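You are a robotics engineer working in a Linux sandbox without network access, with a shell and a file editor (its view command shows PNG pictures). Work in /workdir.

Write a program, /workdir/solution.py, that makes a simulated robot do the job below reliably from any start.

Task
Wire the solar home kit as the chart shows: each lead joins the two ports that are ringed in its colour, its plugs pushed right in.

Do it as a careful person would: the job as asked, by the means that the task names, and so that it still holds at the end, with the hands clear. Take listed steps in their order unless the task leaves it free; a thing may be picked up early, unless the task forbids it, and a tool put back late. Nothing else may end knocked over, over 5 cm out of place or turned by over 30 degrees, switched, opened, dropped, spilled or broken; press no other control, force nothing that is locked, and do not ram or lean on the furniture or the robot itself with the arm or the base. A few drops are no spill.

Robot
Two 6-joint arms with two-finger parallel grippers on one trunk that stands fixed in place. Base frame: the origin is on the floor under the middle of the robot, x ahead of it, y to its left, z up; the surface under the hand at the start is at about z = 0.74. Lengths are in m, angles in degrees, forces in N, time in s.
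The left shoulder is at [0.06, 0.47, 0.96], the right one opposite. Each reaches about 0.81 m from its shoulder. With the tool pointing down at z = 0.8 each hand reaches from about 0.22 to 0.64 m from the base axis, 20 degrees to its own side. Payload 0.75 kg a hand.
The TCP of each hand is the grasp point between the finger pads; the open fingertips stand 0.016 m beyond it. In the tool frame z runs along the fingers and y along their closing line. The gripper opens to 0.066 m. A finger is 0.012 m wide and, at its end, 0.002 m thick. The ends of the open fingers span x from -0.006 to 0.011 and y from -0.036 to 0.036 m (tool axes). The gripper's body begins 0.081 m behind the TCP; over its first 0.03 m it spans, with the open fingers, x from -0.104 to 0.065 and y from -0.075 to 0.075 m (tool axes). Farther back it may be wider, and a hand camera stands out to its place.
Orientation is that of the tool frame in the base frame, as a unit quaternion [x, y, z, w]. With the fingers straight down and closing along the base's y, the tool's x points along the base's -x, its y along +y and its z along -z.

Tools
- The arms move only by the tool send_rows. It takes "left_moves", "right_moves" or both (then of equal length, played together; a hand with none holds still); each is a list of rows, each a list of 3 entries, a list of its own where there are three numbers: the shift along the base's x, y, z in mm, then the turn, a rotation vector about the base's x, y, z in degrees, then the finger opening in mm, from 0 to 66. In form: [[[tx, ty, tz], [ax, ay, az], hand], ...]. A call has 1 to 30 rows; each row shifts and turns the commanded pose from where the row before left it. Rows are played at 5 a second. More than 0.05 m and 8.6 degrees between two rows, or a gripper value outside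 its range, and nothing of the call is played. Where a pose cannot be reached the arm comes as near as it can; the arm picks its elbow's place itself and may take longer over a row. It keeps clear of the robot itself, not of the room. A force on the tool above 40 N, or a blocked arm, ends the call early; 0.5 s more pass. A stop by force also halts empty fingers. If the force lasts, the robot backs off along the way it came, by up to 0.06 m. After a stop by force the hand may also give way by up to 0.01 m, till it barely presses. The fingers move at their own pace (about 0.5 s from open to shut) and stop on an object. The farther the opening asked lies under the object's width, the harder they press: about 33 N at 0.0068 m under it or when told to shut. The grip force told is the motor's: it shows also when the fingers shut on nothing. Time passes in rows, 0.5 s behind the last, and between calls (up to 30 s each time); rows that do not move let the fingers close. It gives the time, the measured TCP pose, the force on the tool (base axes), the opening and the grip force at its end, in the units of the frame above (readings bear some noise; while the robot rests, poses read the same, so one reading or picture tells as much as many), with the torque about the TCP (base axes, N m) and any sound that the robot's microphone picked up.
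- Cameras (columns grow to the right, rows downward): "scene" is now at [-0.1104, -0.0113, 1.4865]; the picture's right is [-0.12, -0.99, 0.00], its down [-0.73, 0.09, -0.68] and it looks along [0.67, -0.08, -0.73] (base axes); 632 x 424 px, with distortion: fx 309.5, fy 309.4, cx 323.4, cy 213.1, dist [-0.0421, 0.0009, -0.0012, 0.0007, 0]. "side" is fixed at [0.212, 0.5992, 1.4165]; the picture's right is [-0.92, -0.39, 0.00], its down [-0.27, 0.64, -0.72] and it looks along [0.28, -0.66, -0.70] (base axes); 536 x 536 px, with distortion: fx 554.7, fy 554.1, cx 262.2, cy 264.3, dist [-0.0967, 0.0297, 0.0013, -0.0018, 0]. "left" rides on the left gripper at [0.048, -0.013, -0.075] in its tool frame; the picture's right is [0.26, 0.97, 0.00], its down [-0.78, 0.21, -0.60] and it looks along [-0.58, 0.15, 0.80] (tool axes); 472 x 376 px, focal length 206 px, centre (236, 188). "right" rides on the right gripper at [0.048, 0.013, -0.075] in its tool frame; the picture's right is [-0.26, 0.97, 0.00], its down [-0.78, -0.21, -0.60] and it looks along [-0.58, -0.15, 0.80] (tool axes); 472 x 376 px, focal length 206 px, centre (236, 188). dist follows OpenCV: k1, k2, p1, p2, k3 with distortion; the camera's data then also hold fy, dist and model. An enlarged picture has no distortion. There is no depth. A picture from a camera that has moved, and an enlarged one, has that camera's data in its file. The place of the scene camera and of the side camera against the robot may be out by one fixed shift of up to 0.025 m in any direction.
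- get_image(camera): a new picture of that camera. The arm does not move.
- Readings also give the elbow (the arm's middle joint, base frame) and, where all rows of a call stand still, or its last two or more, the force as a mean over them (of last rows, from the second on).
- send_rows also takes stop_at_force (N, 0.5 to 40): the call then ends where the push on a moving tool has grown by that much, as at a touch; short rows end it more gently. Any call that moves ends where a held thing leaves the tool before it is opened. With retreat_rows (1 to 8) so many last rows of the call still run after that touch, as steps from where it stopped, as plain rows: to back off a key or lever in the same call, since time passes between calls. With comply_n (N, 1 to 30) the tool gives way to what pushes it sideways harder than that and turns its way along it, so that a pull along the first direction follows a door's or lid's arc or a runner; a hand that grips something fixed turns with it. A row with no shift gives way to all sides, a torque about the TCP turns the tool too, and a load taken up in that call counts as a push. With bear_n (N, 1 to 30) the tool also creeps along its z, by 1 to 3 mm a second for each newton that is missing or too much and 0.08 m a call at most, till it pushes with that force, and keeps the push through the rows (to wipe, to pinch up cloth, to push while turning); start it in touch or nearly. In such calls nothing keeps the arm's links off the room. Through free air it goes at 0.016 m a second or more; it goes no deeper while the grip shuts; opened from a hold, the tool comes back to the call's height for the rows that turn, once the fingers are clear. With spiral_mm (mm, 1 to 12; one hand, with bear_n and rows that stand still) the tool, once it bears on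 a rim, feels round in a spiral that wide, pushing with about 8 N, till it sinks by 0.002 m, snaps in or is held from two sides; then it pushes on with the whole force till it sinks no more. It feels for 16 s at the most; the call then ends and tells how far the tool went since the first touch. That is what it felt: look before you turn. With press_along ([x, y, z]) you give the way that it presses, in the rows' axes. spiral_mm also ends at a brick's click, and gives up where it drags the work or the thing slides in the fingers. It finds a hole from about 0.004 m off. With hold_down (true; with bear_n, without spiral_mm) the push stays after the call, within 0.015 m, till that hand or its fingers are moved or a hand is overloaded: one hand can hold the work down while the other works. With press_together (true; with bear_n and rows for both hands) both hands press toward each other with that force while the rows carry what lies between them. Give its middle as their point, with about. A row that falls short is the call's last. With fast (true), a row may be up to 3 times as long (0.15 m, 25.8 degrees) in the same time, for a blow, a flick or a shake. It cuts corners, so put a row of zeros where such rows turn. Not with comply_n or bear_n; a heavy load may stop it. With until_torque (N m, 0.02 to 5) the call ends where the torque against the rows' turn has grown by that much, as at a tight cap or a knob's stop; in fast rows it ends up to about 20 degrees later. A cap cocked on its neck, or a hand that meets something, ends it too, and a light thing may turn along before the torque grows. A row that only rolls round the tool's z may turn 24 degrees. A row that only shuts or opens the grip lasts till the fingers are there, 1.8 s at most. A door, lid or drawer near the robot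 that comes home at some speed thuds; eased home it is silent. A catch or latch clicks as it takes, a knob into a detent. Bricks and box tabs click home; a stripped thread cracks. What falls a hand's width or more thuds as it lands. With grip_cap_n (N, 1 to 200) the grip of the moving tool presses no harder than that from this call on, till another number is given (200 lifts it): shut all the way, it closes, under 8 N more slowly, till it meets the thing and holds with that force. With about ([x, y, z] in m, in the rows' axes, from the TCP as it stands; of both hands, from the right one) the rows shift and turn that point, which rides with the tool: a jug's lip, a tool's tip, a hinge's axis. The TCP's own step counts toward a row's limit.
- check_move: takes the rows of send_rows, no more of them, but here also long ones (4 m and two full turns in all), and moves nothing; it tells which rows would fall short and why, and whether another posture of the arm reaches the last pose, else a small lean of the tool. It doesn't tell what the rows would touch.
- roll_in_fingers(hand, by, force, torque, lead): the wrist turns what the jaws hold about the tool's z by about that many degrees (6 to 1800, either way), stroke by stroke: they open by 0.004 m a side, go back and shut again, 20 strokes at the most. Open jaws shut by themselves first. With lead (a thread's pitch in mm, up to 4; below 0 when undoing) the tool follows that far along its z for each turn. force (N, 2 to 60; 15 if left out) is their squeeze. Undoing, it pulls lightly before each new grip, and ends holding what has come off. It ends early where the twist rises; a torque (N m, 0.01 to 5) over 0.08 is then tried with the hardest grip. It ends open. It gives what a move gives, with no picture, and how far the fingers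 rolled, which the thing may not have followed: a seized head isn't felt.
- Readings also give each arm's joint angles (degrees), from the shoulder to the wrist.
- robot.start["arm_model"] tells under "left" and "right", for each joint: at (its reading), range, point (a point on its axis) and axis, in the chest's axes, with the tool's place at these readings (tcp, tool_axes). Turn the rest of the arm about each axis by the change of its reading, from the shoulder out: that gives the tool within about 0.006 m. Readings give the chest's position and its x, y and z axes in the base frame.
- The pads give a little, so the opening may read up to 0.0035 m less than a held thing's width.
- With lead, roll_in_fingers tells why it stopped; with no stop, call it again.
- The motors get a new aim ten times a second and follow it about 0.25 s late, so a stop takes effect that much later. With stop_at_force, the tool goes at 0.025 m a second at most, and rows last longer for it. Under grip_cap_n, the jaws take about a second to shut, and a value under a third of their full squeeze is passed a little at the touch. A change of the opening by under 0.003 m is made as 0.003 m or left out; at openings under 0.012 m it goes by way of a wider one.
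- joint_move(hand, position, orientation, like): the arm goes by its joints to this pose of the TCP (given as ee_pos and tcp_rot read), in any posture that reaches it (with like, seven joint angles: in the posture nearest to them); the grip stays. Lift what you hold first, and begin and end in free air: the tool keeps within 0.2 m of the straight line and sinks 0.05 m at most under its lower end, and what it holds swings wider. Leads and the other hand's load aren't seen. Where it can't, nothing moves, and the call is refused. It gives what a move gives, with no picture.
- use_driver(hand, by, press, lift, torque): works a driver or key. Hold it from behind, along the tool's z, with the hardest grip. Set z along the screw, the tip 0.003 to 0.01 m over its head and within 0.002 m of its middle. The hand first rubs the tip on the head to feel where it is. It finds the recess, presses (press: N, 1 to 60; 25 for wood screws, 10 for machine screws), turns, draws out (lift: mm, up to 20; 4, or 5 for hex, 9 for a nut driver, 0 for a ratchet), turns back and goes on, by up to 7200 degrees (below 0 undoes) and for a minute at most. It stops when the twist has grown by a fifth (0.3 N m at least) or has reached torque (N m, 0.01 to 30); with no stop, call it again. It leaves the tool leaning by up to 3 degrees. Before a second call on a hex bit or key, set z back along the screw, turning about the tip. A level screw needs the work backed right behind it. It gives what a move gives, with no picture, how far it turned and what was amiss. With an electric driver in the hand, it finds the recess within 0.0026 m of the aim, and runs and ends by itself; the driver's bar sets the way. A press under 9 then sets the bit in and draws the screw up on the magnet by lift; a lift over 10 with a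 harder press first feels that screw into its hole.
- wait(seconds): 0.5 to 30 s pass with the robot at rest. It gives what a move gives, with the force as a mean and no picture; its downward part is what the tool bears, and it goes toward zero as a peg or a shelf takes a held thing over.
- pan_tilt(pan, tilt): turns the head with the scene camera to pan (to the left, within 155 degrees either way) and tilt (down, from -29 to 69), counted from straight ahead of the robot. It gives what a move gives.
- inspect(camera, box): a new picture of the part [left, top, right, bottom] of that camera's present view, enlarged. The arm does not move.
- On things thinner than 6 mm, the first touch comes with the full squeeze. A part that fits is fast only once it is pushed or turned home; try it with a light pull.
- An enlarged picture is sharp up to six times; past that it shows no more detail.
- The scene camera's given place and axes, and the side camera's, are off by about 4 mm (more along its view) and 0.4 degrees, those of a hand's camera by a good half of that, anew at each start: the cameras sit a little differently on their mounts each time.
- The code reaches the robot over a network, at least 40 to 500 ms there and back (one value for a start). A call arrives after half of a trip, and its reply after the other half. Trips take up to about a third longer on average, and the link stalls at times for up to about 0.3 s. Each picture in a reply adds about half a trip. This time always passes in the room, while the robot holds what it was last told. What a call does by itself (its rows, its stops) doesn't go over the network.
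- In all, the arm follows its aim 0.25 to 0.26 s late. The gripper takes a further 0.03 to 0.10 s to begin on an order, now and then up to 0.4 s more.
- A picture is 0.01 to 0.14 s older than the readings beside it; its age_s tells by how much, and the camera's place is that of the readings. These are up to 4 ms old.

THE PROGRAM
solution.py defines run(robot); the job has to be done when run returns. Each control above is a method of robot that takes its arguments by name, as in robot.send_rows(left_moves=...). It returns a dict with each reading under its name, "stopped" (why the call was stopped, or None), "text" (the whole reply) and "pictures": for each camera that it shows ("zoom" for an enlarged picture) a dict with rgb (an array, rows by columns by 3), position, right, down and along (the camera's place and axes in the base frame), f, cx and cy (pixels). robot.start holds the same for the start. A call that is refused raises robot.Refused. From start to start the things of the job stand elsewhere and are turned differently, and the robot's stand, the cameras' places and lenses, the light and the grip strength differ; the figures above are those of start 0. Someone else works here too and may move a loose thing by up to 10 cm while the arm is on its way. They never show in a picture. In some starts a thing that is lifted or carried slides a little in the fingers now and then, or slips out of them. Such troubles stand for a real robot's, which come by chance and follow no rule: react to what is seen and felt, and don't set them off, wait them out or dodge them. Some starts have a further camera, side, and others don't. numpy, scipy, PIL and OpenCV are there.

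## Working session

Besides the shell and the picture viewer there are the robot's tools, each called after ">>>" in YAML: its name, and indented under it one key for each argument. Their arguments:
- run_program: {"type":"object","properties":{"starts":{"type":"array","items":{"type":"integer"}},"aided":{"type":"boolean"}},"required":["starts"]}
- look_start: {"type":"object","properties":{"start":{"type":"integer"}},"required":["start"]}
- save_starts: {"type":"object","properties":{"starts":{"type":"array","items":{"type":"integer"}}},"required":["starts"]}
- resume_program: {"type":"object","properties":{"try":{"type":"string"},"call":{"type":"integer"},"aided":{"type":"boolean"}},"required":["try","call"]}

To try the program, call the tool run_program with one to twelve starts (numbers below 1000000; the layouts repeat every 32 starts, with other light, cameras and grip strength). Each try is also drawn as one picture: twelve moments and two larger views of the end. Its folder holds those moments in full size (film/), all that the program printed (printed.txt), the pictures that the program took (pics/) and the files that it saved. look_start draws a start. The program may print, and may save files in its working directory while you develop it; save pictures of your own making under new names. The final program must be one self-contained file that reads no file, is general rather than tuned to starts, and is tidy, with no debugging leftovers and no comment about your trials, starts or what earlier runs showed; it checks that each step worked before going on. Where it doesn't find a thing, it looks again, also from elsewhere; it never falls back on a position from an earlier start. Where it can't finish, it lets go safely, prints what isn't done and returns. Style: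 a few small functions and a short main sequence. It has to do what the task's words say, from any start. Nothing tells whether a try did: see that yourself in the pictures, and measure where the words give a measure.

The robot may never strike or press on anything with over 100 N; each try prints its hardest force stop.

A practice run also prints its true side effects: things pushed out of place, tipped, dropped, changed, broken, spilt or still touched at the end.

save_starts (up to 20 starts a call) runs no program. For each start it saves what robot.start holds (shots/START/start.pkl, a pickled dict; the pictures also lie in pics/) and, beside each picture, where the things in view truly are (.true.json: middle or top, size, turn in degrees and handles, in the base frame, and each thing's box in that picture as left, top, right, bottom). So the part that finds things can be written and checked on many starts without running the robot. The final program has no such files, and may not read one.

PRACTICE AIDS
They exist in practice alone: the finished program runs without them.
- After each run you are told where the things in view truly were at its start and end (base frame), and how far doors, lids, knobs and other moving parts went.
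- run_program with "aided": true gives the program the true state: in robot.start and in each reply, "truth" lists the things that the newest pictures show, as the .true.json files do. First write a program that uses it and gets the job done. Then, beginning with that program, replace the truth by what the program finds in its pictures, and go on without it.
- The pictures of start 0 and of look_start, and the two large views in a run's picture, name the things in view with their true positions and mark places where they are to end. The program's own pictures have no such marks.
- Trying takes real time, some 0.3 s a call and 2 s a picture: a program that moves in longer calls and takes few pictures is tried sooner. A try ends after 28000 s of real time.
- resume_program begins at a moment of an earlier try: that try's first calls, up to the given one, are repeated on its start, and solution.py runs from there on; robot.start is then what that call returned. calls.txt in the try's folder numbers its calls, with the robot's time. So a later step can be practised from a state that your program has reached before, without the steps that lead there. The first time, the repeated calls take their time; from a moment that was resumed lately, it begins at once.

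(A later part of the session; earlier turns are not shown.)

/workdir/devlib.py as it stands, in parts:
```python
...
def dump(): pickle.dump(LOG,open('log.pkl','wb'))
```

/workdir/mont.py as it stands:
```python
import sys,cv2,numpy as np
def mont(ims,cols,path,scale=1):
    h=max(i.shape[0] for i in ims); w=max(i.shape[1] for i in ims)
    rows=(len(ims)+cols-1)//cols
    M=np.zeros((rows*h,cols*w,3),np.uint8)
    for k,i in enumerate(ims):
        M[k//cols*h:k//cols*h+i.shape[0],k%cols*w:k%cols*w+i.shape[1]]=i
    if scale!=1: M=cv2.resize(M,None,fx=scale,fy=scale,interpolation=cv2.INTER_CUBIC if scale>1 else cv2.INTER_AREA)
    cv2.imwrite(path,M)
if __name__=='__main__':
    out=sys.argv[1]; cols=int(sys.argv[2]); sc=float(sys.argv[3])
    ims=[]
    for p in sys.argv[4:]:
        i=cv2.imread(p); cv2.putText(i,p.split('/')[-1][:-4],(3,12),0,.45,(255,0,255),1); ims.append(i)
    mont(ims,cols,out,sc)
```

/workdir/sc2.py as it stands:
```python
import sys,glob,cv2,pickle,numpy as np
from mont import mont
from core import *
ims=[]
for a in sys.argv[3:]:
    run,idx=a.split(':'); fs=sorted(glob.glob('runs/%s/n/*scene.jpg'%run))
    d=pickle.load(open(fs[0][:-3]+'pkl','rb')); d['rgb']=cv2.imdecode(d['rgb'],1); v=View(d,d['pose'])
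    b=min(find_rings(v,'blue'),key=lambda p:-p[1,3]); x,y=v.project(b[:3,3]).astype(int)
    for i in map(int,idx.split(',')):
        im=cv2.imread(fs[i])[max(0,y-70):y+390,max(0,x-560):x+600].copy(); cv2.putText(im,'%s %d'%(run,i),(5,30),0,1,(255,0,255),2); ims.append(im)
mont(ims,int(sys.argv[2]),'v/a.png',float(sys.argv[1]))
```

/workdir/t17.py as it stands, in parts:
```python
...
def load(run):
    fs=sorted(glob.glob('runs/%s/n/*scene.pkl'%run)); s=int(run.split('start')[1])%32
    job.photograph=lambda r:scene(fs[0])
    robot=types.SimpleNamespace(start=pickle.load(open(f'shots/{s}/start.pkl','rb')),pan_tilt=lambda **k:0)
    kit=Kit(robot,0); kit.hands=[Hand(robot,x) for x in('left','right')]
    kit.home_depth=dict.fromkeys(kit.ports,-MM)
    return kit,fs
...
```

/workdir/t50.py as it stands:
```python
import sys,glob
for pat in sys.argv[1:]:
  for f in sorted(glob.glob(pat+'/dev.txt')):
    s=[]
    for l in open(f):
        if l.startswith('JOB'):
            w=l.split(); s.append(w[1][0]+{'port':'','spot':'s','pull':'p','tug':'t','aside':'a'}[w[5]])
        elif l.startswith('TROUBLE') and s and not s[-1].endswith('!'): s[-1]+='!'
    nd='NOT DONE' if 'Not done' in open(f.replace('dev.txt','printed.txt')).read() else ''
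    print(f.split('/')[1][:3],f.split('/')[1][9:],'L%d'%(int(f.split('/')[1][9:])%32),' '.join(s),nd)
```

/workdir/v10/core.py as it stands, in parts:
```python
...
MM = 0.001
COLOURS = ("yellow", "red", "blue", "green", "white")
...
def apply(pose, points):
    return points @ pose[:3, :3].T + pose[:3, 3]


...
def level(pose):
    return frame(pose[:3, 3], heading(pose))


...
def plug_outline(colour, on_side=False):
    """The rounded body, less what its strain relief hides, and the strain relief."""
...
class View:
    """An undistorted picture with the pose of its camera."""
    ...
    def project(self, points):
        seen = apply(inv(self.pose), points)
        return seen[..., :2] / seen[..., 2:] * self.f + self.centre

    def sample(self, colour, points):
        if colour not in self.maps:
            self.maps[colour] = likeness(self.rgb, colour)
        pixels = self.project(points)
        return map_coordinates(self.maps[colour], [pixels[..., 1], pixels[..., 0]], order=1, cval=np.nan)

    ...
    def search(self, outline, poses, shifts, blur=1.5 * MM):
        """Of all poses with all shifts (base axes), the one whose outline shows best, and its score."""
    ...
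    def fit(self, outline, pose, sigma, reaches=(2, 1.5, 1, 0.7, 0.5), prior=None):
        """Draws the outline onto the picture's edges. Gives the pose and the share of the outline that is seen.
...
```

>>> run_program:
  starts: [632,664,639,622,654,631,627,633,696,671]

```text
start 632: the program ran to its end; ended at 1082 s after 865 calls; force stops 0; side effects: none; picture: runs/050_start632/film.png
truly, at the start (base frame, m): yellow test lead middle [0.334, -0.041, 0.743]; yellow plug middle [0.315, 0.129, 0.746], turned 3.0 degrees; yellow plug middle [0.369, -0.208, 0.746], turned -165.0 degrees; red test lead middle [0.41, 0.025, 0.744]; red plug middle [0.353, 0.183, 0.746], turned 12.0 degrees; red plug middle [0.423, -0.134, 0.746], turned 157.0 degrees; blue test lead middle [0.379, -0.139, 0.743]; blue plug middle [0.365, 0.031, 0.746], turned 6.0 degrees; blue plug middle [0.385, -0.309, 0.746], turned -179.0 degrees; green test lead middle [0.323, -0.122, 0.743]; green plug middle [0.301, 0.047, 0.746], turned 7.0 degrees; green plug middle [0.344, -0.291, 0.746], turned -175.0 degrees; white test lead middle [0.402, -0.044, 0.743]; white plug middle [0.406, 0.121, 0.746], turned 10.0 degrees; white plug middle [0.401, -0.211, 0.746], turned -166.0 degrees; wiring chart middle [0.633, -0.047, 0.904], turned -90.0 degrees
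truly, at the end (base frame, m): yellow test lead middle [0.334, 0.063, 0.757]; yellow plug middle [0.38, 0.184, 0.772], turned -55.0 degrees; yellow plug middle [0.438, -0.016, 0.772], turned -90.0 degrees; red test lead middle [0.346, 0.012, 0.759]; red plug middle [0.431, 0.071, 0.772], turned 98.0 degrees; red plug middle [0.437, -0.048, 0.772], turned 87.0 degrees; blue test lead middle [0.346, -0.149, 0.76]; blue plug middle [0.438, -0.083, 0.772], turned -90.0 degrees; blue plug middle [0.432, -0.216, 0.772], turned -96.0 degrees; green test lead middle [0.343, -0.187, 0.761]; green plug middle [0.438, -0.115, 0.772], turned -91.0 degrees; green plug middle [0.415, -0.291, 0.773], turned -110.0 degrees; white test lead middle [0.341, -0.22, 0.755]; white plug middle [0.437, -0.149, 0.772], turned -91.0 degrees; white plug middle [0.375, -0.357, 0.772], turned -128.0 degrees; lantern cell middle [0.251, -0.681, 0.756], turned -90.0 degrees
truly, parts that move: white flat box right front ear turns from 90 (shut) to 0 (open) degrees: -0 at the start, -0 to -0 on the way, -0 at the end
something keeps the fingers off the plug
something keeps the fingers off the plug
something keeps the fingers off the plug
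the fingers have not closed on the green plug alone
something keeps the fingers off the plug
the green plug does not lie as it seemed to

start 664: the program ran to its end; ended at 1097 s after 814 calls; force stops 0; side effects: none; picture: runs/050_start664/film.png
truly, at the start (base frame, m): yellow test lead middle [0.334, -0.041, 0.743]; yellow plug middle [0.315, 0.129, 0.746], turned 3.0 degrees; yellow plug middle [0.369, -0.208, 0.746], turned -165.0 degrees; red test lead middle [0.41, 0.025, 0.744]; red plug middle [0.353, 0.183, 0.746], turned 12.0 degrees; red plug middle [0.423, -0.134, 0.746], turned 157.0 degrees; blue test lead middle [0.379, -0.139, 0.743]; blue plug middle [0.365, 0.031, 0.746], turned 6.0 degrees; blue plug middle [0.385, -0.309, 0.746], turned -179.0 degrees; green test lead middle [0.323, -0.122, 0.743]; green plug middle [0.301, 0.047, 0.746], turned 7.0 degrees; green plug middle [0.344, -0.291, 0.746], turned -175.0 degrees; white test lead middle [0.402, -0.044, 0.743]; white plug middle [0.406, 0.121, 0.746], turned 10.0 degrees; white plug middle [0.401, -0.211, 0.746], turned -166.0 degrees; wiring chart middle [0.633, -0.047, 0.904], turned -90.0 degrees
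truly, at the end (base frame, m): yellow test lead middle [0.333, 0.062, 0.758]; yellow plug middle [0.38, 0.184, 0.772], turned -55.0 degrees; yellow plug middle [0.438, -0.016, 0.772], turned -91.0 degrees; red test lead middle [0.346, 0.014, 0.758]; red plug middle [0.431, 0.071, 0.772], turned 97.0 degrees; red plug middle [0.437, -0.049, 0.772], turned 87.0 degrees; blue test lead middle [0.346, -0.149, 0.761]; blue plug middle [0.438, -0.083, 0.772], turned -90.0 degrees; blue plug middle [0.433, -0.216, 0.772], turned -96.0 degrees; green test lead middle [0.343, -0.188, 0.762]; green plug middle [0.438, -0.116, 0.772], turned -90.0 degrees; green plug middle [0.415, -0.291, 0.773], turned -110.0 degrees; white test lead middle [0.339, -0.222, 0.755]; white plug middle [0.437, -0.149, 0.772], turned -90.0 degrees; white plug middle [0.375, -0.357, 0.772], turned -128.0 degrees; lantern cell middle [0.251, -0.681, 0.756], turned -90.0 degrees
truly, parts that move: white flat box right front ear turns from 90 (shut) to 0 (open) degrees: -0 at the start, -0 to -0 on the way, -0 at the end
something keeps the fingers off the plug
something keeps the fingers off the plug
something keeps the fingers off the plug

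start 639: the program ran to its end; ended at 931 s after 675 calls; force stops 0; side effects: none; picture: runs/050_start639/film.png
truly, at the start (base frame, m): yellow test lead middle [0.401, 0.07, 0.743]; yellow plug middle [0.422, 0.239, 0.746], turned -7.0 degrees; yellow plug middle [0.379, -0.099, 0.746], turned 173.0 degrees; red test lead middle [0.321, 0.129, 0.743]; red plug middle [0.31, 0.299, 0.746], turned 3.0 degrees; red plug middle [0.33, -0.041, 0.746], turned -177.0 degrees; blue test lead middle [0.412, -0.052, 0.743]; blue plug middle [0.425, 0.119, 0.746], turned -5.0 degrees; blue plug middle [0.398, -0.222, 0.746], turned 176.0 degrees; green test lead middle [0.357, -0.014, 0.743]; green plug middle [0.353, 0.156, 0.746], turned 1.0 degrees; green plug middle [0.36, -0.185, 0.746], turned -179.0 degrees; white test lead middle [0.46, 0.029, 0.743]; white plug middle [0.468, 0.199, 0.746], turned -3.0 degrees; white plug middle [0.451, -0.142, 0.746], turned 177.0 degrees; wiring chart middle [0.692, 0.06, 0.904], turned -92.0 degrees
truly, at the end (base frame, m): yellow test lead middle [0.384, 0.162, 0.756]; yellow plug middle [0.43, 0.284, 0.772], turned -55.0 degrees; yellow plug middle [0.488, 0.084, 0.772], turned -90.0 degrees; red test lead middle [0.395, 0.107, 0.756]; red plug middle [0.481, 0.171, 0.772], turned -83.0 degrees; red plug middle [0.488, 0.051, 0.772], turned -91.0 degrees; blue test lead middle [0.397, -0.046, 0.757]; blue plug middle [0.488, 0.018, 0.772], turned -90.0 degrees; blue plug middle [0.483, -0.116, 0.772], turned -96.0 degrees; green test lead middle [0.393, -0.09, 0.759]; green plug middle [0.488, -0.016, 0.772], turned -90.0 degrees; green plug middle [0.466, -0.191, 0.772], turned -110.0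 degrees; white test lead middle [0.392, -0.122, 0.76]; white plug middle [0.487, -0.049, 0.773], turned -90.0 degrees; white plug middle [0.425, -0.257, 0.772], turned -127.0 degrees; lantern cell middle [0.301, -0.581, 0.756], turned -90.0 degrees
truly, parts that move: white flat box right front ear turns from 90 (shut) to 0 (open) degrees: -0 at the start, -0 to -0 on the way, -0 at the end

start 622: the program ran to its end; ended at 888 s after 756 calls; force stops 0; side effects: none; picture: runs/050_start622/film.png
truly, at the start (base frame, m): yellow test lead middle [0.325, -0.038, 0.743]; yellow plug middle [0.308, 0.132, 0.746], turned 6.0 degrees; yellow plug middle [0.341, -0.208, 0.746], turned -174.0 degrees; red test lead middle [0.253, -0.026, 0.744]; red plug middle [0.24, 0.144, 0.746], turned 4.0 degrees; red plug middle [0.267, -0.196, 0.746], turned -170.0 degrees; blue test lead middle [0.369, -0.121, 0.743]; blue plug middle [0.367, 0.049, 0.746], turned 0.0 degrees; blue plug middle [0.369, -0.292, 0.746], turned -180.0 degrees; green test lead middle [0.284, -0.202, 0.743]; green plug middle [0.236, -0.039, 0.746], turned 6.0 degrees; green plug middle [0.337, -0.365, 0.746], turned -164.0 degrees; white test lead middle [0.383, -0.049, 0.743]; white plug middle [0.381, 0.122, 0.746], turned 0.0 degrees; white plug middle [0.383, -0.219, 0.746], turned -180.0 degrees; wiring chart middle [0.62, -0.202, 0.904], turned -90.0 degrees
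truly, at the end (base frame, m): yellow test lead middle [0.333, 0.068, 0.756]; yellow plug middle [0.38, 0.184, 0.772], turned -55.0 degrees; yellow plug middle [0.438, -0.016, 0.772], turned -90.0 degrees; red test lead middle [0.346, 0.007, 0.755]; red plug middle [0.431, 0.071, 0.772], turned -5.0 degrees; red plug middle [0.438, -0.049, 0.771], turned 108.0 degrees; blue test lead middle [0.354, -0.124, 0.756]; blue plug middle [0.438, -0.082, 0.772], turned -91.0 degrees; blue plug middle [0.433, -0.216, 0.772], turned -97.0 degrees; green test lead middle [0.348, -0.179, 0.756]; green plug middle [0.438, -0.115, 0.772], turned -90.0 degrees; green plug middle [0.416, -0.29, 0.772], turned -112.0 degrees; white test lead middle [0.335, -0.226, 0.754]; white plug middle [0.437, -0.148, 0.771], turned -90.0 degrees; white plug middle [0.375, -0.356, 0.771], turned -128.0 degrees; lantern cell middle [0.252, -0.68, 0.756], turned -90.0 degrees
truly, parts that move: white flat box right front ear turns from 90 (shut) to 0 (open) degrees: -0 at the start, -0 to -0 on the way, -0 at the end
something holds the left hand back

start 654: the program ran to its end; ended at 793 s after 698 calls; force stops 0; side effects: none; picture: runs/050_start654/film.png
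truly, at the start (base frame, m): yellow test lead middle [0.325, -0.038, 0.743]; yellow plug middle [0.308, 0.132, 0.746], turned 5.0 degrees; yellow plug middle [0.341, -0.208, 0.746], turned -175.0 degrees; red test lead middle [0.253, -0.026, 0.744]; red plug middle [0.24, 0.144, 0.746], turned 4.0 degrees; red plug middle [0.267, -0.197, 0.746], turned -170.0 degrees; blue test lead middle [0.369, -0.122, 0.743]; blue plug middle [0.367, 0.049, 0.746], turned 0.0 degrees; blue plug middle [0.369, -0.292, 0.746], turned -180.0 degrees; green test lead middle [0.284, -0.202, 0.743]; green plug middle [0.236, -0.039, 0.746], turned 6.0 degrees; green plug middle [0.337, -0.365, 0.746], turned -164.0 degrees; white test lead middle [0.383, -0.049, 0.743]; white plug middle [0.381, 0.122, 0.746], turned 0.0 degrees; white plug middle [0.383, -0.219, 0.746], turned -180.0 degrees; wiring chart middle [0.62, -0.202, 0.904], turned -90.0 degrees
truly, at the end (base frame, m): yellow test lead middle [0.334, 0.068, 0.755]; yellow plug middle [0.38, 0.184, 0.771], turned -55.0 degrees; yellow plug middle [0.438, -0.017, 0.772], turned -90.0 degrees; red test lead middle [0.345, 0.005, 0.755]; red plug middle [0.431, 0.07, 0.771], turned -82.0 degrees; red plug middle [0.438, -0.05, 0.771], turned -90.0 degrees; blue test lead middle [0.353, -0.125, 0.757]; blue plug middle [0.438, -0.082, 0.772], turned -90.0 degrees; blue plug middle [0.433, -0.215, 0.772], turned -98.0 degrees; green test lead middle [0.348, -0.179, 0.757]; green plug middle [0.438, -0.116, 0.772], turned -89.0 degrees; green plug middle [0.416, -0.289, 0.772], turned -113.0 degrees; white test lead middle [0.335, -0.226, 0.755]; white plug middle [0.437, -0.148, 0.772], turned -91.0 degrees; white plug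 middle [0.375, -0.357, 0.771], turned -128.0 degrees; lantern cell middle [0.251, -0.681, 0.756], turned -90.0 degrees
truly, parts that move: white flat box right front ear turns from 90 (shut) to 0 (open) degrees: -0 at the start, -0 to -0 on the way, -0 at the end

start 631: the program ran to its end; ended at 780 s after 608 calls; force stops 0; side effects: none; picture: runs/050_start631/film.png
truly, at the start (base frame, m): yellow test lead middle [0.324, -0.013, 0.743]; yellow plug middle [0.324, 0.158, 0.746], turned 0.0 degrees; yellow plug middle [0.323, -0.184, 0.746], turned 180.0 degrees; red test lead middle [0.255, -0.05, 0.743]; red plug middle [0.237, 0.12, 0.746], turned 6.0 degrees; red plug middle [0.272, -0.22, 0.746], turned -174.0 degrees; blue test lead middle [0.366, -0.128, 0.743]; blue plug middle [0.369, 0.042, 0.746], turned -1.0 degrees; blue plug middle [0.362, -0.299, 0.746], turned 179.0 degrees; green test lead middle [0.295, -0.179, 0.743]; green plug middle [0.291, -0.009, 0.746], turned 1.0 degrees; green plug middle [0.297, -0.35, 0.746], turned -179.0 degrees; white test lead middle [0.404, -0.075, 0.743]; white plug middle [0.403, 0.096, 0.746], turned 0.0 degrees; white plug middle [0.403, -0.245, 0.746], turned 180.0 degrees; wiring chart middle [0.645, -0.09, 0.904], turned -91.0 degrees
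truly, at the end (base frame, m): yellow test lead middle [0.334, 0.061, 0.756]; yellow plug middle [0.38, 0.184, 0.772], turned -55.0 degrees; yellow plug middle [0.438, -0.017, 0.772], turned -90.0 degrees; red test lead middle [0.345, 0.005, 0.757]; red plug middle [0.431, 0.07, 0.771], turned -82.0 degrees; red plug middle [0.438, -0.05, 0.772], turned -90.0 degrees; blue test lead middle [0.347, -0.14, 0.757]; blue plug middle [0.438, -0.083, 0.772], turned -90.0 degrees; blue plug middle [0.433, -0.216, 0.772], turned -96.0 degrees; green test lead middle [0.343, -0.19, 0.759]; green plug middle [0.438, -0.116, 0.772], turned -90.0 degrees; green plug middle [0.416, -0.291, 0.772], turned -110.0 degrees; white test lead middle [0.334, -0.228, 0.756]; white plug middle [0.438, -0.149, 0.772], turned -90.0 degrees; white plug middle [0.375, -0.357, 0.772], turned -128.0 degrees; lantern cell middle [0.251, -0.681, 0.756], turned -90.0 degrees
truly, parts that move: white flat box right front ear turns from 90 (shut) to 0 (open) degrees: -0 at the start, -0 to -0 on the way, -0 at the end

start 627: the program ran to its end; ended at 796 s after 703 calls; force stops 0; side effects: none; picture: runs/050_start627/film.png
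truly, at the start (base frame, m): yellow test lead middle [0.321, -0.008, 0.743]; yellow plug middle [0.308, 0.162, 0.746], turned 7.0 degrees; yellow plug middle [0.334, -0.179, 0.746], turned -168.0 degrees; red test lead middle [0.258, 0.015, 0.743]; red plug middle [0.274, 0.185, 0.746], turned -6.0 degrees; red plug middle [0.241, -0.155, 0.746], turned 174.0 degrees; blue test lead middle [0.357, -0.144, 0.744]; blue plug middle [0.361, 0.026, 0.746], turned 2.0 degrees; blue plug middle [0.343, -0.314, 0.746], turned 177.0 degrees; green test lead middle [0.349, -0.146, 0.743]; green plug middle [0.297, 0.016, 0.746], turned 20.0 degrees; green plug middle [0.383, -0.313, 0.746], turned -172.0 degrees; white test lead middle [0.39, -0.049, 0.743]; white plug middle [0.385, 0.121, 0.746], turned 1.0 degrees; white plug middle [0.392, -0.22, 0.746], turned -179.0 degrees; wiring chart middle [0.633, -0.09, 0.904], turned -87.0 degrees
truly, at the end (base frame, m): yellow test lead middle [0.367, 0.091, 0.755]; yellow plug middle [0.38, 0.184, 0.771], turned -55.0 degrees; yellow plug middle [0.438, -0.016, 0.772], turned -91.0 degrees; red test lead middle [0.345, 0.006, 0.756]; red plug middle [0.431, 0.071, 0.772], turned -82.0 degrees; red plug middle [0.438, -0.049, 0.772], turned -90.0 degrees; blue test lead middle [0.347, -0.141, 0.757]; blue plug middle [0.438, -0.082, 0.772], turned -90.0 degrees; blue plug middle [0.433, -0.216, 0.772], turned -96.0 degrees; green test lead middle [0.343, -0.19, 0.759]; green plug middle [0.438, -0.115, 0.772], turned -90.0 degrees; green plug middle [0.416, -0.291, 0.772], turned -110.0 degrees; white test lead middle [0.334, -0.228, 0.755]; white plug middle [0.437, -0.149, 0.771], turned -90.0 degrees; white plug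 middle [0.376, -0.357, 0.772], turned -128.0 degrees; lantern cell middle [0.252, -0.68, 0.756], turned -90.0 degrees
truly, parts that move: white flat box right front ear turns from 90 (shut) to 0 (open) degrees: -0 at the start, -0 to -0 on the way, -0 at the end

start 633: the program ran to its end; ended at 1134 s after 796 calls; force stops 0; side effects: none; picture: runs/050_start633/film.png
truly, at the start (base frame, m): yellow test lead middle [0.379, 0.013, 0.743]; yellow plug middle [0.377, 0.183, 0.746], turned 1.0 degrees; yellow plug middle [0.381, -0.158, 0.746], turned -179.0 degrees; red test lead middle [0.445, 0.112, 0.743]; red plug middle [0.404, 0.276, 0.746], turned 10.0 degrees; red plug middle [0.471, -0.05, 0.746], turned 169.0 degrees; blue test lead middle [0.414, -0.091, 0.743]; blue plug middle [0.423, 0.079, 0.746], turned -3.0 degrees; blue plug middle [0.403, -0.262, 0.746], turned 177.0 degrees; green test lead middle [0.326, -0.069, 0.743]; green plug middle [0.346, 0.1, 0.746], turned -7.0 degrees; green plug middle [0.305, -0.239, 0.746], turned 173.0 degrees; white test lead middle [0.468, -0.017, 0.744]; white plug middle [0.457, 0.148, 0.746], turned 21.0 degrees; white plug middle [0.455, -0.187, 0.746], turned -179.0 degrees; wiring chart middle [0.678, -0.022, 0.904], turned -87.0 degrees
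truly, at the end (base frame, m): yellow test lead middle [0.377, 0.182, 0.769]; yellow plug middle [0.43, 0.234, 0.771], turned -151.0 degrees; yellow plug middle [0.409, 0.241, 0.746], turned 109.0 degrees; red test lead middle [0.395, 0.057, 0.757]; red plug middle [0.481, 0.121, 0.772], turned -82.0 degrees; red plug middle [0.488, 0.001, 0.772], turned -90.0 degrees; blue test lead middle [0.397, -0.092, 0.757]; blue plug middle [0.488, -0.033, 0.772], turned -90.0 degrees; blue plug middle [0.483, -0.166, 0.772], turned -95.0 degrees; green test lead middle [0.393, -0.141, 0.759]; green plug middle [0.488, -0.066, 0.773], turned -90.0 degrees; green plug middle [0.465, -0.241, 0.772], turned -109.0 degrees; white test lead middle [0.391, -0.171, 0.758]; white plug middle [0.487, -0.099, 0.772], turned -90.0 degrees; white plug middle [0.425, -0.307, 0.772], turned -128.0 degrees; lantern cell middle [0.301, -0.631, 0.756], turned -90.0 degrees
truly, parts that move: white flat box right front ear turns from 90 (shut) to 0 (open) degrees: -0 at the start, -0 to -0 on the way, -0 at the end
Not done: the right yellow port has no plug right in.

start 696: the program ran to its end; ended at 1000 s after 693 calls; force stops 0; side effects: none; picture: runs/050_start696/film.png
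truly, at the start (base frame, m): yellow test lead middle [0.334, -0.041, 0.743]; yellow plug middle [0.315, 0.129, 0.746], turned 3.0 degrees; yellow plug middle [0.369, -0.208, 0.746], turned -165.0 degrees; red test lead middle [0.41, 0.025, 0.744]; red plug middle [0.353, 0.183, 0.746], turned 12.0 degrees; red plug middle [0.423, -0.134, 0.746], turned 157.0 degrees; blue test lead middle [0.379, -0.139, 0.743]; blue plug middle [0.365, 0.031, 0.746], turned 6.0 degrees; blue plug middle [0.385, -0.309, 0.746], turned -179.0 degrees; green test lead middle [0.323, -0.122, 0.743]; green plug middle [0.301, 0.047, 0.746], turned 7.0 degrees; green plug middle [0.344, -0.291, 0.746], turned -175.0 degrees; white test lead middle [0.402, -0.044, 0.743]; white plug middle [0.406, 0.121, 0.746], turned 10.0 degrees; white plug middle [0.401, -0.211, 0.746], turned -166.0 degrees; wiring chart middle [0.633, -0.047, 0.904], turned -90.0 degrees
truly, at the end (base frame, m): yellow test lead middle [0.334, 0.063, 0.755]; yellow plug middle [0.38, 0.184, 0.771], turned -55.0 degrees; yellow plug middle [0.438, -0.016, 0.772], turned -90.0 degrees; red test lead middle [0.384, 0.267, 0.788]; red plug middle [0.36, 0.248, 0.746], turned 174.0 degrees; red plug middle [0.356, 0.156, 0.757], turned 132.0 degrees; blue test lead middle [0.347, -0.149, 0.759]; blue plug middle [0.438, -0.083, 0.772], turned -90.0 degrees; blue plug middle [0.433, -0.216, 0.772], turned -96.0 degrees; green test lead middle [0.344, -0.187, 0.76]; green plug middle [0.438, -0.115, 0.772], turned -90.0 degrees; green plug middle [0.415, -0.29, 0.773], turned -110.0 degrees; white test lead middle [0.339, -0.221, 0.755]; white plug middle [0.437, -0.148, 0.772], turned -92.0 degrees; white plug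 middle [0.375, -0.357, 0.772], turned -128.0 degrees; lantern cell middle [0.251, -0.681, 0.756], turned -90.0 degrees
truly, parts that move: white flat box right front ear turns from 90 (shut) to 0 (open) degrees: -0 at the start, -0 to -0 on the way, -0 at the end
something keeps the fingers off the plug
Not done: the left red port has no plug right in.
Not done: the right red port has no plug right in.

start 671: the program ran to its end; ended at 924 s after 675 calls; force stops 0; side effects: none; picture: runs/050_start671/film.png
truly, at the start (base frame, m): yellow test lead middle [0.401, 0.07, 0.743]; yellow plug middle [0.422, 0.239, 0.746], turned -7.0 degrees; yellow plug middle [0.379, -0.099, 0.746], turned 173.0 degrees; red test lead middle [0.321, 0.129, 0.743]; red plug middle [0.31, 0.299, 0.746], turned 3.0 degrees; red plug middle [0.33, -0.041, 0.746], turned -177.0 degrees; blue test lead middle [0.412, -0.052, 0.743]; blue plug middle [0.425, 0.119, 0.746], turned -5.0 degrees; blue plug middle [0.398, -0.222, 0.746], turned 176.0 degrees; green test lead middle [0.357, -0.014, 0.743]; green plug middle [0.353, 0.156, 0.746], turned 1.0 degrees; green plug middle [0.36, -0.185, 0.746], turned -179.0 degrees; white test lead middle [0.46, 0.029, 0.743]; white plug middle [0.468, 0.199, 0.746], turned -3.0 degrees; white plug middle [0.451, -0.142, 0.746], turned 177.0 degrees
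truly, at the end (base frame, m): yellow test lead middle [0.384, 0.162, 0.756]; yellow plug middle [0.43, 0.284, 0.772], turned -56.0 degrees; yellow plug middle [0.488, 0.084, 0.772], turned -90.0 degrees; red test lead middle [0.395, 0.106, 0.757]; red plug middle [0.481, 0.171, 0.772], turned -82.0 degrees; red plug middle [0.488, 0.051, 0.772], turned -90.0 degrees; blue test lead middle [0.397, -0.046, 0.757]; blue plug middle [0.488, 0.018, 0.772], turned -91.0 degrees; blue plug middle [0.482, -0.116, 0.771], turned -95.0 degrees; green test lead middle [0.393, -0.09, 0.759]; green plug middle [0.487, -0.016, 0.772], turned -90.0 degrees; green plug middle [0.466, -0.191, 0.772], turned -110.0 degrees; white test lead middle [0.384, -0.128, 0.756]; white plug middle [0.487, -0.049, 0.772], turned -90.0 degrees; white plug middle [0.425, -0.257, 0.772], turned -128.0 degrees; lantern cell middle [0.301, -0.581, 0.756], turned -90.0 degrees
truly, parts that move: white flat box right front ear turns from 90 (shut) to 0 (open) degrees: -0 at the start, -0 to -0 on the way, -0 at the end
```

```bash
cd /workdir; python3 t50.py 'runs/050*'; for r in 633 696; do echo == $r; grep -c "scene" runs/050_start$r/dev.txt; grep "JOB\|NB\|TROUBLE\|^loose\|spot\|^pinned" runs/050_start$r/dev.txt | tail -26 | cut -c1-150; done
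```

```text
050 622 L14 w w bp b b gp! g g yp y y rp rp r r w 
050 627 L19 w w bp b b gp gp g g yp y y r r 
050 631 L23 w w bp b b gp g g yp y y r r 
050 632 L24 w w bp b b! bt b gp! gp! gp! gp! gp! gp g g rp r r yp y y 
050 633 L25 w w bp bs b b g g yp y y rt rt rp r r y NOT DONE
050 639 L31 w w bp b b gp gs g g yp y y rp r r 
050 654 L14 w w bp b b gp g g yp y y rp rp r r 
050 664 L24 w w bp b b! bt b gp! gp! gp g g g rp r r yp y y 
050 671 L31 w w bp b b gp gs g g yp y y rp r r 
050 696 L24 w w bp b b! bt b gp g g rp r r yp y y NOT DONE
== 633
18
loose r:480,-67,-55,c10.5 r:397,244,78,c2.7
loose r:480,-67,-55,c10.5 r:397,244,78,c2.7
loose r:480,-67,-55,c10.5 r:397,244,78,c2.7
  spot [-165.  225.] 118
JOB red left 20 0 tug c11.1
pinned red
loose r:389,221,79,c5.3 r:487,-95,-57,c8.0
  spot [-195.  450.] 109
JOB red left 20 0 pull c7.6
pinned
loose y:422,254,-47,c0.0 y:343,395,-54,c0.3 r:309,429,108,c3.1 r:409,104,-74,c0.0
JOB red left 20 0 port 33 -8 c2.4
NB unsnapped [ 5.4 -0.9  0.2 -8.2  2.3  0.6]
pinned
loose y:422,254,-47,c0.0 y:343,395,-54,c0.0 r:327,286,103,c0.0
JOB red left 20 0 port 155 0 c1.1
pinned
loose y:422,254,-47,c0.0 y:343,395,-54,c0.0
JOB yellow left 30 0 port 274 0 c1.2
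NB unsnapped [ 0.2 -0.2 -4.3  0.5  1.5  0.2]
pinned
loose y:408,256,90,c0.0
loose y:408,256,90,c0.0
loose y:408,256,90,c0.0
loose y:408,256,90,c0.0
loose y:408,256,90,c0.0
== 696
17
pinned yellow red
loose y:289,38,63,c0.0 y:374,-263,-68,c4.6 r:389,-39,-24,c0.0 r:383,-162,8,c7.8
  spot [-180.  390.] 105
JOB red left 30 0 pull c0.6
pinned yellow
loose y:289,38,63,c0.0 y:374,-263,-68,c4.8 r:259,307,86,c0.0 r:322,-17,-88,c0.0
JOB red left 30 0 port 33 -8 c3.1
pinned yellow
loose y:289,38,63,c0.0 y:374,-263,-68,c4.8 r:267,218,89,c0.0
JOB red left 20 0 port 154 0 c1.1
pinned yellow
loose y:374,-263,-68,c4.7 y:289,38,61,c6.2
  spot [-195.  465.] 102
JOB yellow left 20 0 pull c6.9
pinned
loose y:293,49,-81,c0.0 y:239,387,100,c7.4 r:330,247,-64,c0.0
JOB yellow left 20 0 port 66 -8 c2.1
pinned red
loose y:254,262,107,c8.6 r:330,247,-67,c0.0 r:278,230,-62,c9.0
JOB yellow left 20 8 port 274 0 c10.7
pinned red
loose r:344,251,-75,c0.0 r:347,161,-144,c8.5
loose r:344,251,-75,c0.0 r:347,161,-144,c8.5
loose r:344,251,-75,c0.0 r:347,161,-144,c8.5
loose r:344,251,-75,c0.0 r:347,161,-144,c8.5
loose r:344,251,-75,c0.0 r:347,161,-144,c8.5
```

```bash
cd /workdir && sed -i 's/x-560):x+600/x-700):x+460/' sc2.py && python3 sc2.py 0.55 2 050_start633:8,9,10,11,12,17 050_start696:12,13,14,16
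```

```text
(no output)
```

View /workdir/v/a.png

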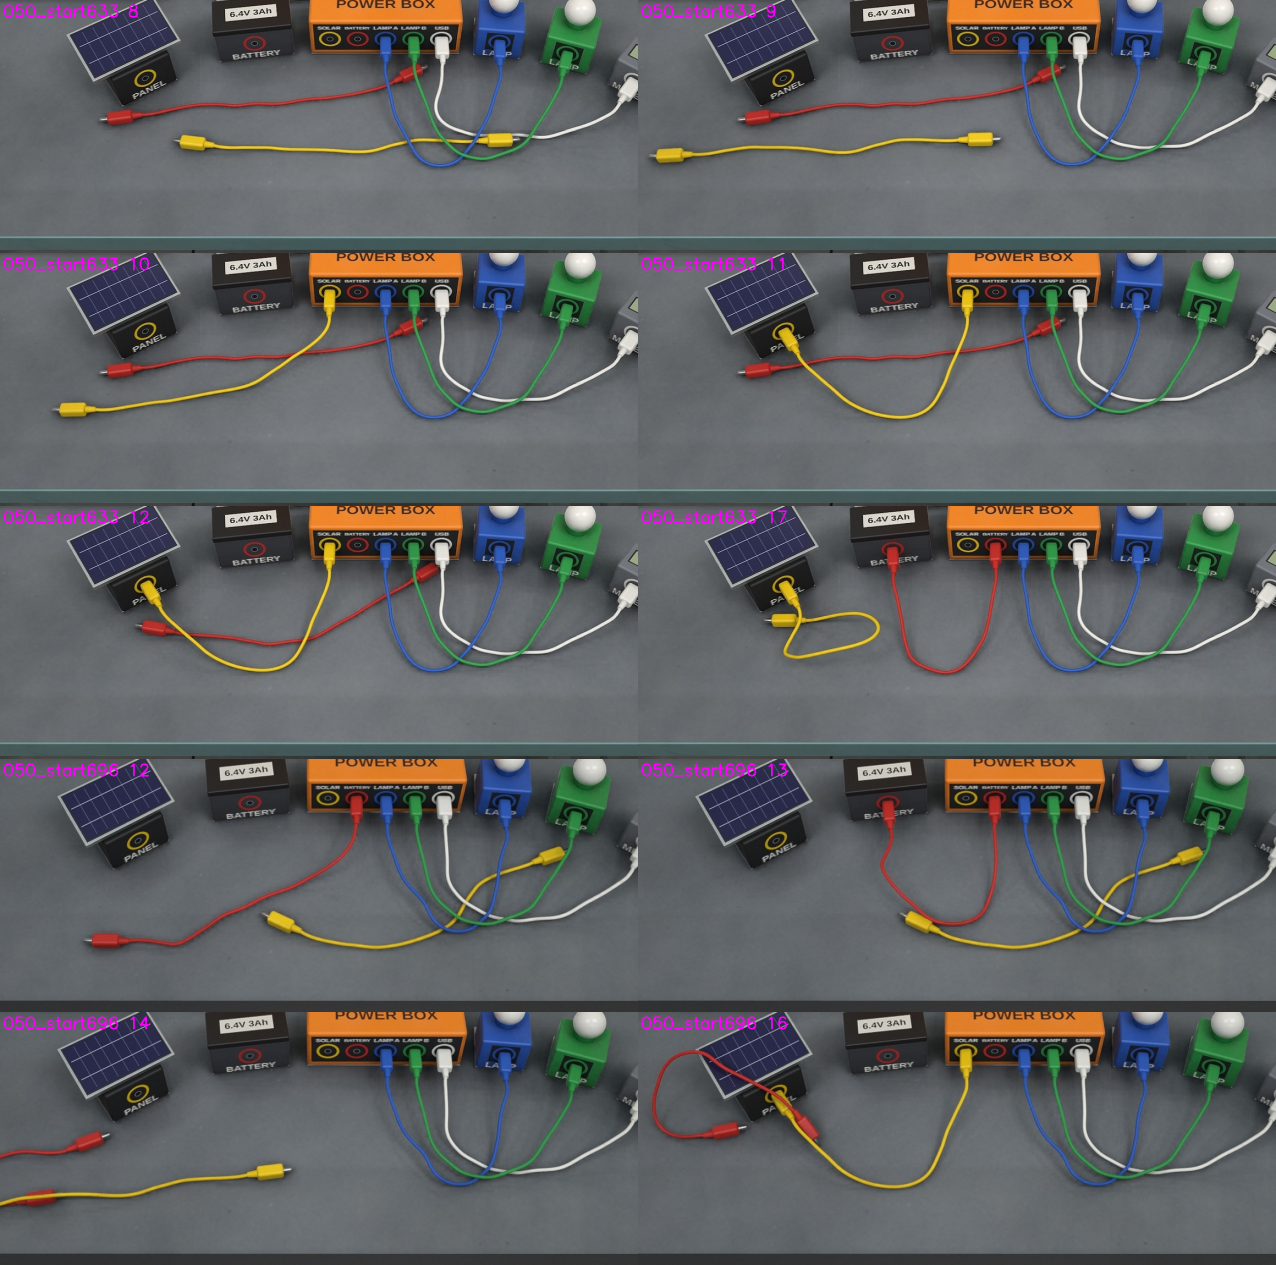

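```bash
cd /workdir && python3 t52.py 'runs/050*' 2>/dev/null | head -8; cat > t56.py <<'P'
import sys,glob,cv2
from mont import mont
ims=[]
for a in sys.argv[1:]:
    run,n=a.split(':'); n=int(n)
    for k in (n-3,n-1,n):
        f=glob.glob('runs/%s/n/%03d_*.jpg'%(run,k))[0]; im=cv2.imread(f); cv2.putText(im,run[9:]+' '+f.split('/')[-1][:-4],(3,14),0,.55,(255,0,255),2); ims.append(im)
mont(ims,6,'v/a.png',0.55)
P
python3 t52.py 'runs/050*' 2>/dev/null | grep _held | awk '{print $1":"substr($7,1,3)}' | xargs python3 t56.py 041_start312:183 046_start600:233 040_start184:170 040_start184:317
```

```text
161 jobs
050_start633 red pull 5.3 1 0.85 182_held ['y-1', 'y1'] 
050_start696 yellow pull 6.2 1 0.74 177_held ['r-1', 'r1'] 
0 1 anch 0 62 trouble 0 lost 0
0 1 anch 1 22 trouble 0 lost 0
1 3 anch 0 5 trouble 0 lost 0
1 3 anch 1 4 trouble 0 lost 0
3 4.5 anch 0 7 trouble 0 lost 0
```

View /workdir/v/a.png

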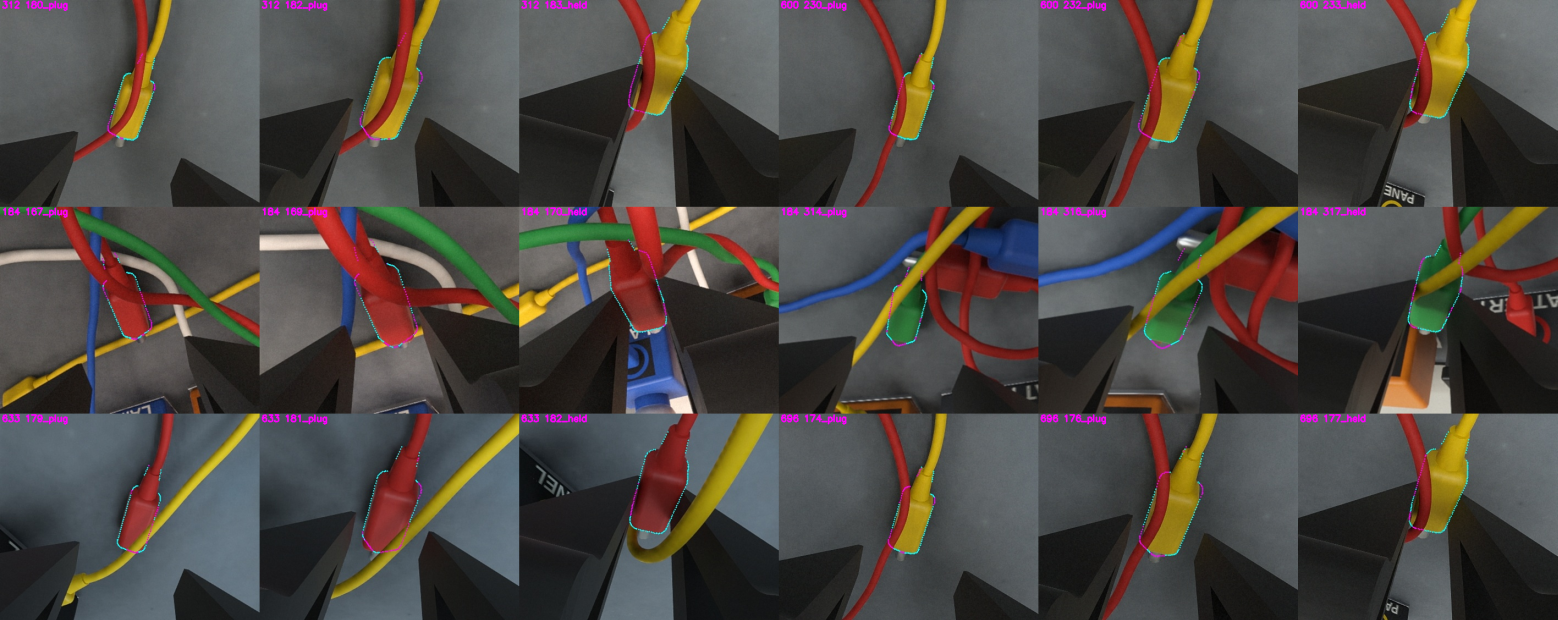

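```bash
cd /workdir && cat > t57.py <<'P'
import sys,glob,re,pickle,numpy as np
from core import *
rows=[]
for pat in sys.argv[1:]:
  for f in sorted(glob.glob(pat+'/dev.txt')):
    prev=set(); job=None
    for l in open(f):
        if l.startswith('in'):
            now=set(w.split(':')[0] for w in l.split()[1:])
            if job: job['lost']=sorted(k for k in prev-now if k[0]!=job['c'][0]); rows.append(job); job=None
            prev=now
        elif l.startswith('JOB'):
            w=l.split(); job=dict(run=f.split('/')[1],c=w[1],tilt=int(w[3]),lean=int(w[4]),kind=w[5],clutter=None,tr='',held=None,plug=None,felt=0,plugged=set(p[0] for p in prev))
        elif job and l.startswith('  felt'): job['clutter']=float(l.split()[-1]); job['felt']+=1
        elif job and '_plug ' in l: job['plug']=l.split()[0]
        elif job and '_held' in l and job['held'] is None: job['held']=l.split()[0]
        elif job and l.startswith('TROUBLE') and not job['tr']: job['tr']=l.strip()[8:50]
out=[]
for r in rows:
    if r['plug'] is None or (r['clutter'] is not None and r['clutter']<0.5): continue
    for key in ('plug','held'):
        if r[key]:
            d=pickle.load(open('runs/%s/n/%s.pkl'%(r['run'],r[key]),'rb')); r[key+'d']=d
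    d=r['plugd']; v=View(d,d['pose'])
    r['plugpose']=v.search(plug_outline(r['c']),[d['last']],np.zeros((1,3)))[0]
    out.append(r)
pickle.dump(out,open('picks.pkl','wb')); print(len(rows),len(out))
P
python3 t57.py 'runs/039*' 'runs/04[012456]*' 'runs/050*'; ls -la picks.pkl
```

```text
1503 526
-rw-r--r-- 1 agent agent 517776075 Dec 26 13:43 picks.pkl
```

```bash
cd /workdir && cat > t58.py <<'P'
import pickle,numpy as np,cv2
from core import *
from mont import mont
rows=pickle.load(open('picks.pkl','rb'))
TOP=np.array(list(product(range(-12,13),range(-6,7),[6])))*MM
out=[]
for r in rows:
    d=r['plugd']; v=View(d,d['pose']); c=r['c']
    pose,seen=v.fit(plug_outline(c),level(d['last']),(10,10,5,10,10,10))
    pts=apply(level(pose),TOP)
    own=v.sample(c,pts); sc={}
    for o in COLOURS:
        if o==c: continue
        if o=='white':
            sc[o]=np.mean((own<0.25)&(v.sample('flat white',pts)>0.8))
        else: sc[o]=np.mean(v.sample(o,pts)>0.5)
    o=max(sc,key=sc.get)
    im=d['rgb'][...,::-1].copy(); p=v.project(pose[:3,3]).astype(int); x,y=np.clip(p,[130,130],[im.shape[1]-130,im.shape[0]-130])
    out.append(dict(run=r['run'],c=c,o=o,s=sc[o],lost=r['lost'],tr=r['tr'],clutter=r['clutter'],kind=r['kind'],plugged=o[0] in r['plugged'],n=r['plug'],im=cv2.resize(im[y-130:y+130,x-130:x+130],(130,130),interpolation=cv2.INTER_AREA),
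       held=cv2.resize(r['heldd']['rgb'][:,48:-48,::-1],(130,130),interpolation=cv2.INTER_AREA) if r['held'] else np.zeros((130,130,3),np.uint8)))
pickle.dump(out,open('picks2.pkl','wb'))
P
python3 t58.py; cat > t59.py <<'P'
import pickle,numpy as np,cv2
from mont import mont
out=sorted(pickle.load(open('picks2.pkl','rb')),key=lambda r:-r['s'])
for lo,hi in((.3,1),(.2,.3),(.1,.2),(.05,.1),(.01,.05),(0,.01)):
    s=[r for r in out if lo<=r['s']<hi]; print(lo,len(s),'plugged',sum(r['plugged'] for r in s),'trouble',sum(bool(r['tr']) for r in s),'lost',sum(bool(r['lost']) for r in s))
ims=[]
for r in [r for r in out if r['s']>.07][:60]:
    im=np.hstack([r['im'],r['held']]); cv2.putText(im,'%s %.2f %s%s%s'%(r['run'][9:],r['s'],'P ' if r['plugged'] else '','! ' if r['tr'] else '','LOST' if r['lost'] else ''),(2,12),0,.45,(255,0,255),2); ims.append(im)
mont(ims,6,'v/a.png')
P
python3 t59.py
```

```text
0.3 11 plugged 8 trouble 9 lost 0
0.2 16 plugged 7 trouble 4 lost 3
0.1 10 plugged 9 trouble 3 lost 1
0.05 30 plugged 26 trouble 6 lost 1
0.01 105 plugged 81 trouble 22 lost 2
0 353 plugged 89 trouble 52 lost 1
```

View /workdir/v/a.png

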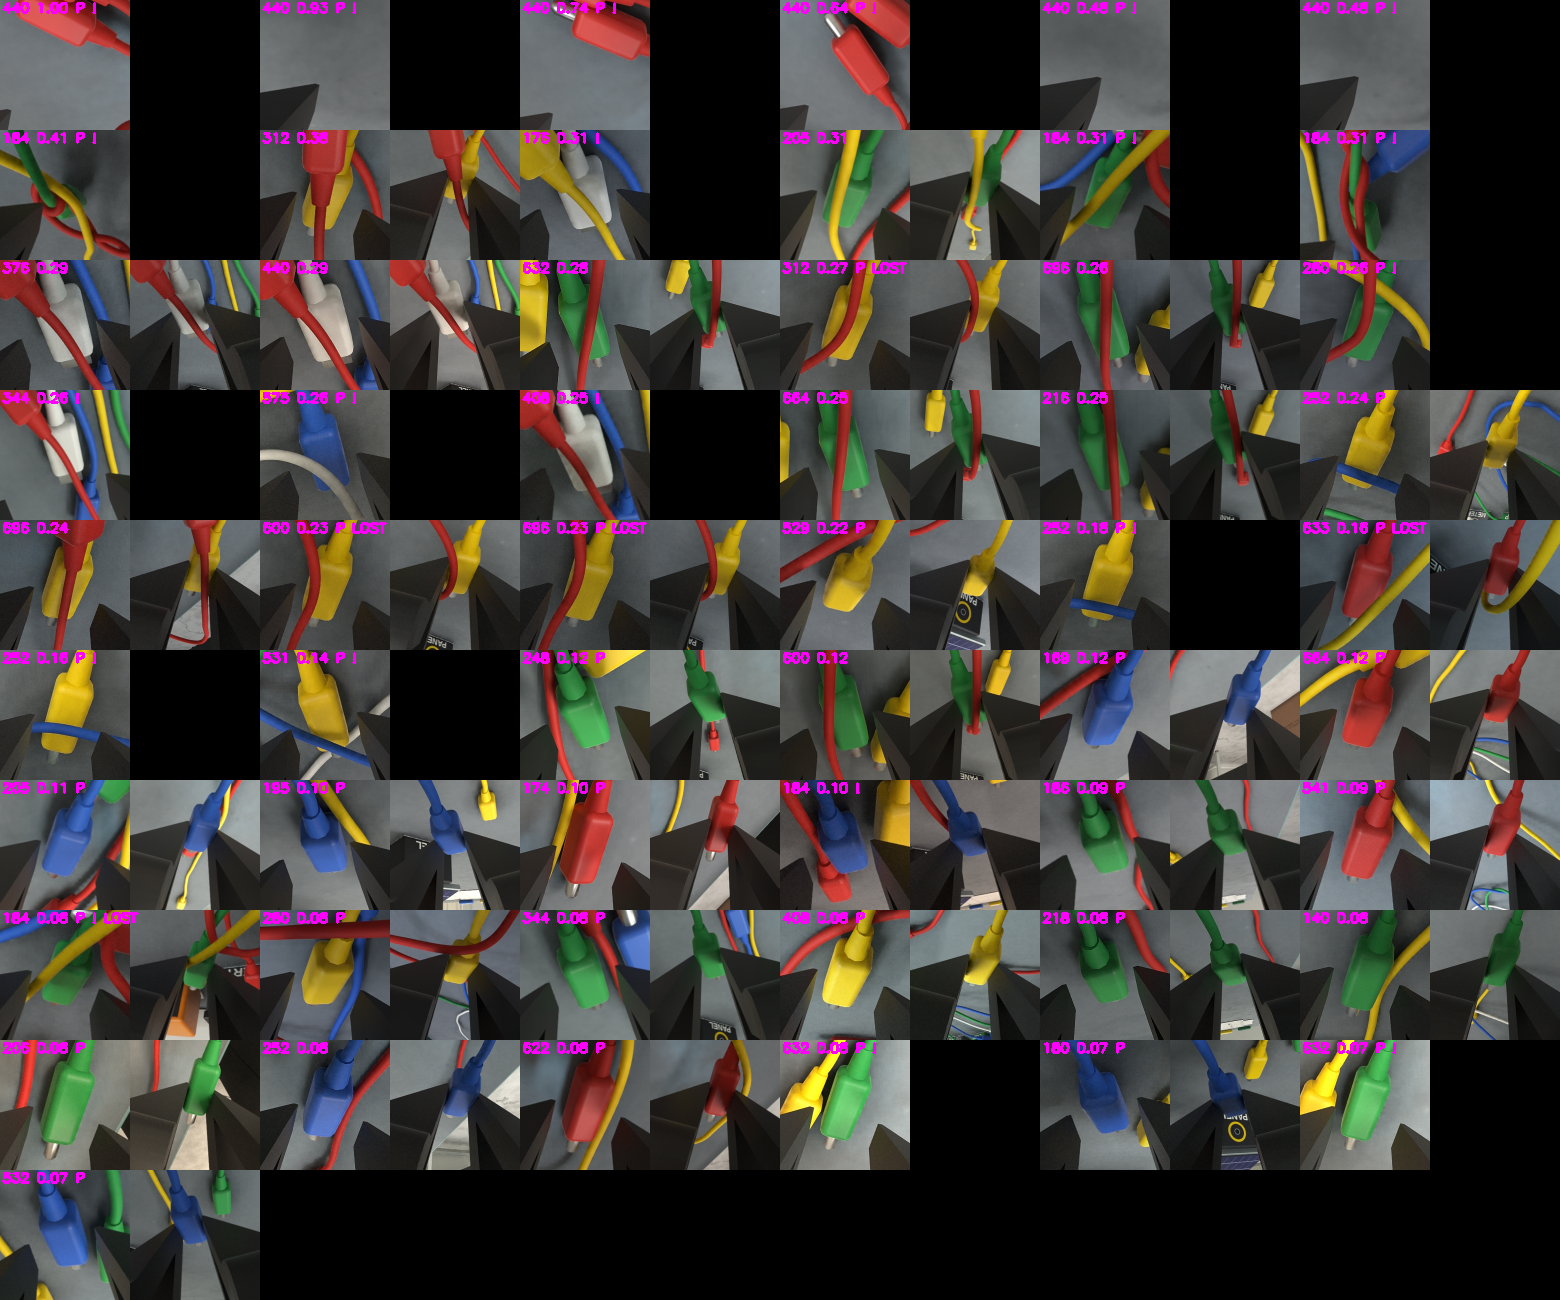

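```bash
cd /workdir && rm picks.pkl; cat t17.py; ls shots | tr '\n' ' '
```

```text
# offline planning check on saved surveys: t17.py RUN idx...
import pickle,types,time,sys,glob
import job,arm
from job import *
job.log=arm.log=print; job.note=lambda *a,**k:None
np.set_printoptions(precision=0,suppress=True)
def scene(f):
    d=pickle.load(open(f,'rb'))
    if d['rgb'].ndim<3: d['rgb']=cv2.imdecode(d['rgb'],1)
    return View(d,d['pose'])
def load(run):
    fs=sorted(glob.glob('runs/%s/n/*scene.pkl'%run)); s=int(run.split('start')[1])%32
    job.photograph=lambda r:scene(fs[0])
    robot=types.SimpleNamespace(start=pickle.load(open(f'shots/{s}/start.pkl','rb')),pan_tilt=lambda **k:0)
    kit=Kit(robot,0); kit.hands=[Hand(robot,x) for x in('left','right')]
    kit.home_depth=dict.fromkeys(kit.ports,-MM)
    return kit,fs
def show(kit,j): return j and '%s %s %s y%d t%d l%d/%d c%.1f'%(j.colour,'pull' if j.key is None else '%s%d'%('S' if j.staged else 'P',(inv(kit.box)@kit.ports[j.key])[1,3]*1e3),j.hand.side,j.plug[1,3]*1e3,j.tilt,j.lean,j.end_lean,j.cost)
if __name__=='__main__':
    kit,fs=load(sys.argv[1])
    for i in map(int,sys.argv[2:]):
        job.photograph=lambda r:scene(fs[i]); kit.survey(); t=time.time(); j=choose(kit,jobs_for); print('>>',i,show(kit,j),'%.1fs'%(time.time()-t))
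0 1 10 11 12 13 14 15 16 17 18 19 2 20 21 22 23 24 25 26 27 28 29 3 30 31 4 5 575 6 7 8 9 
```

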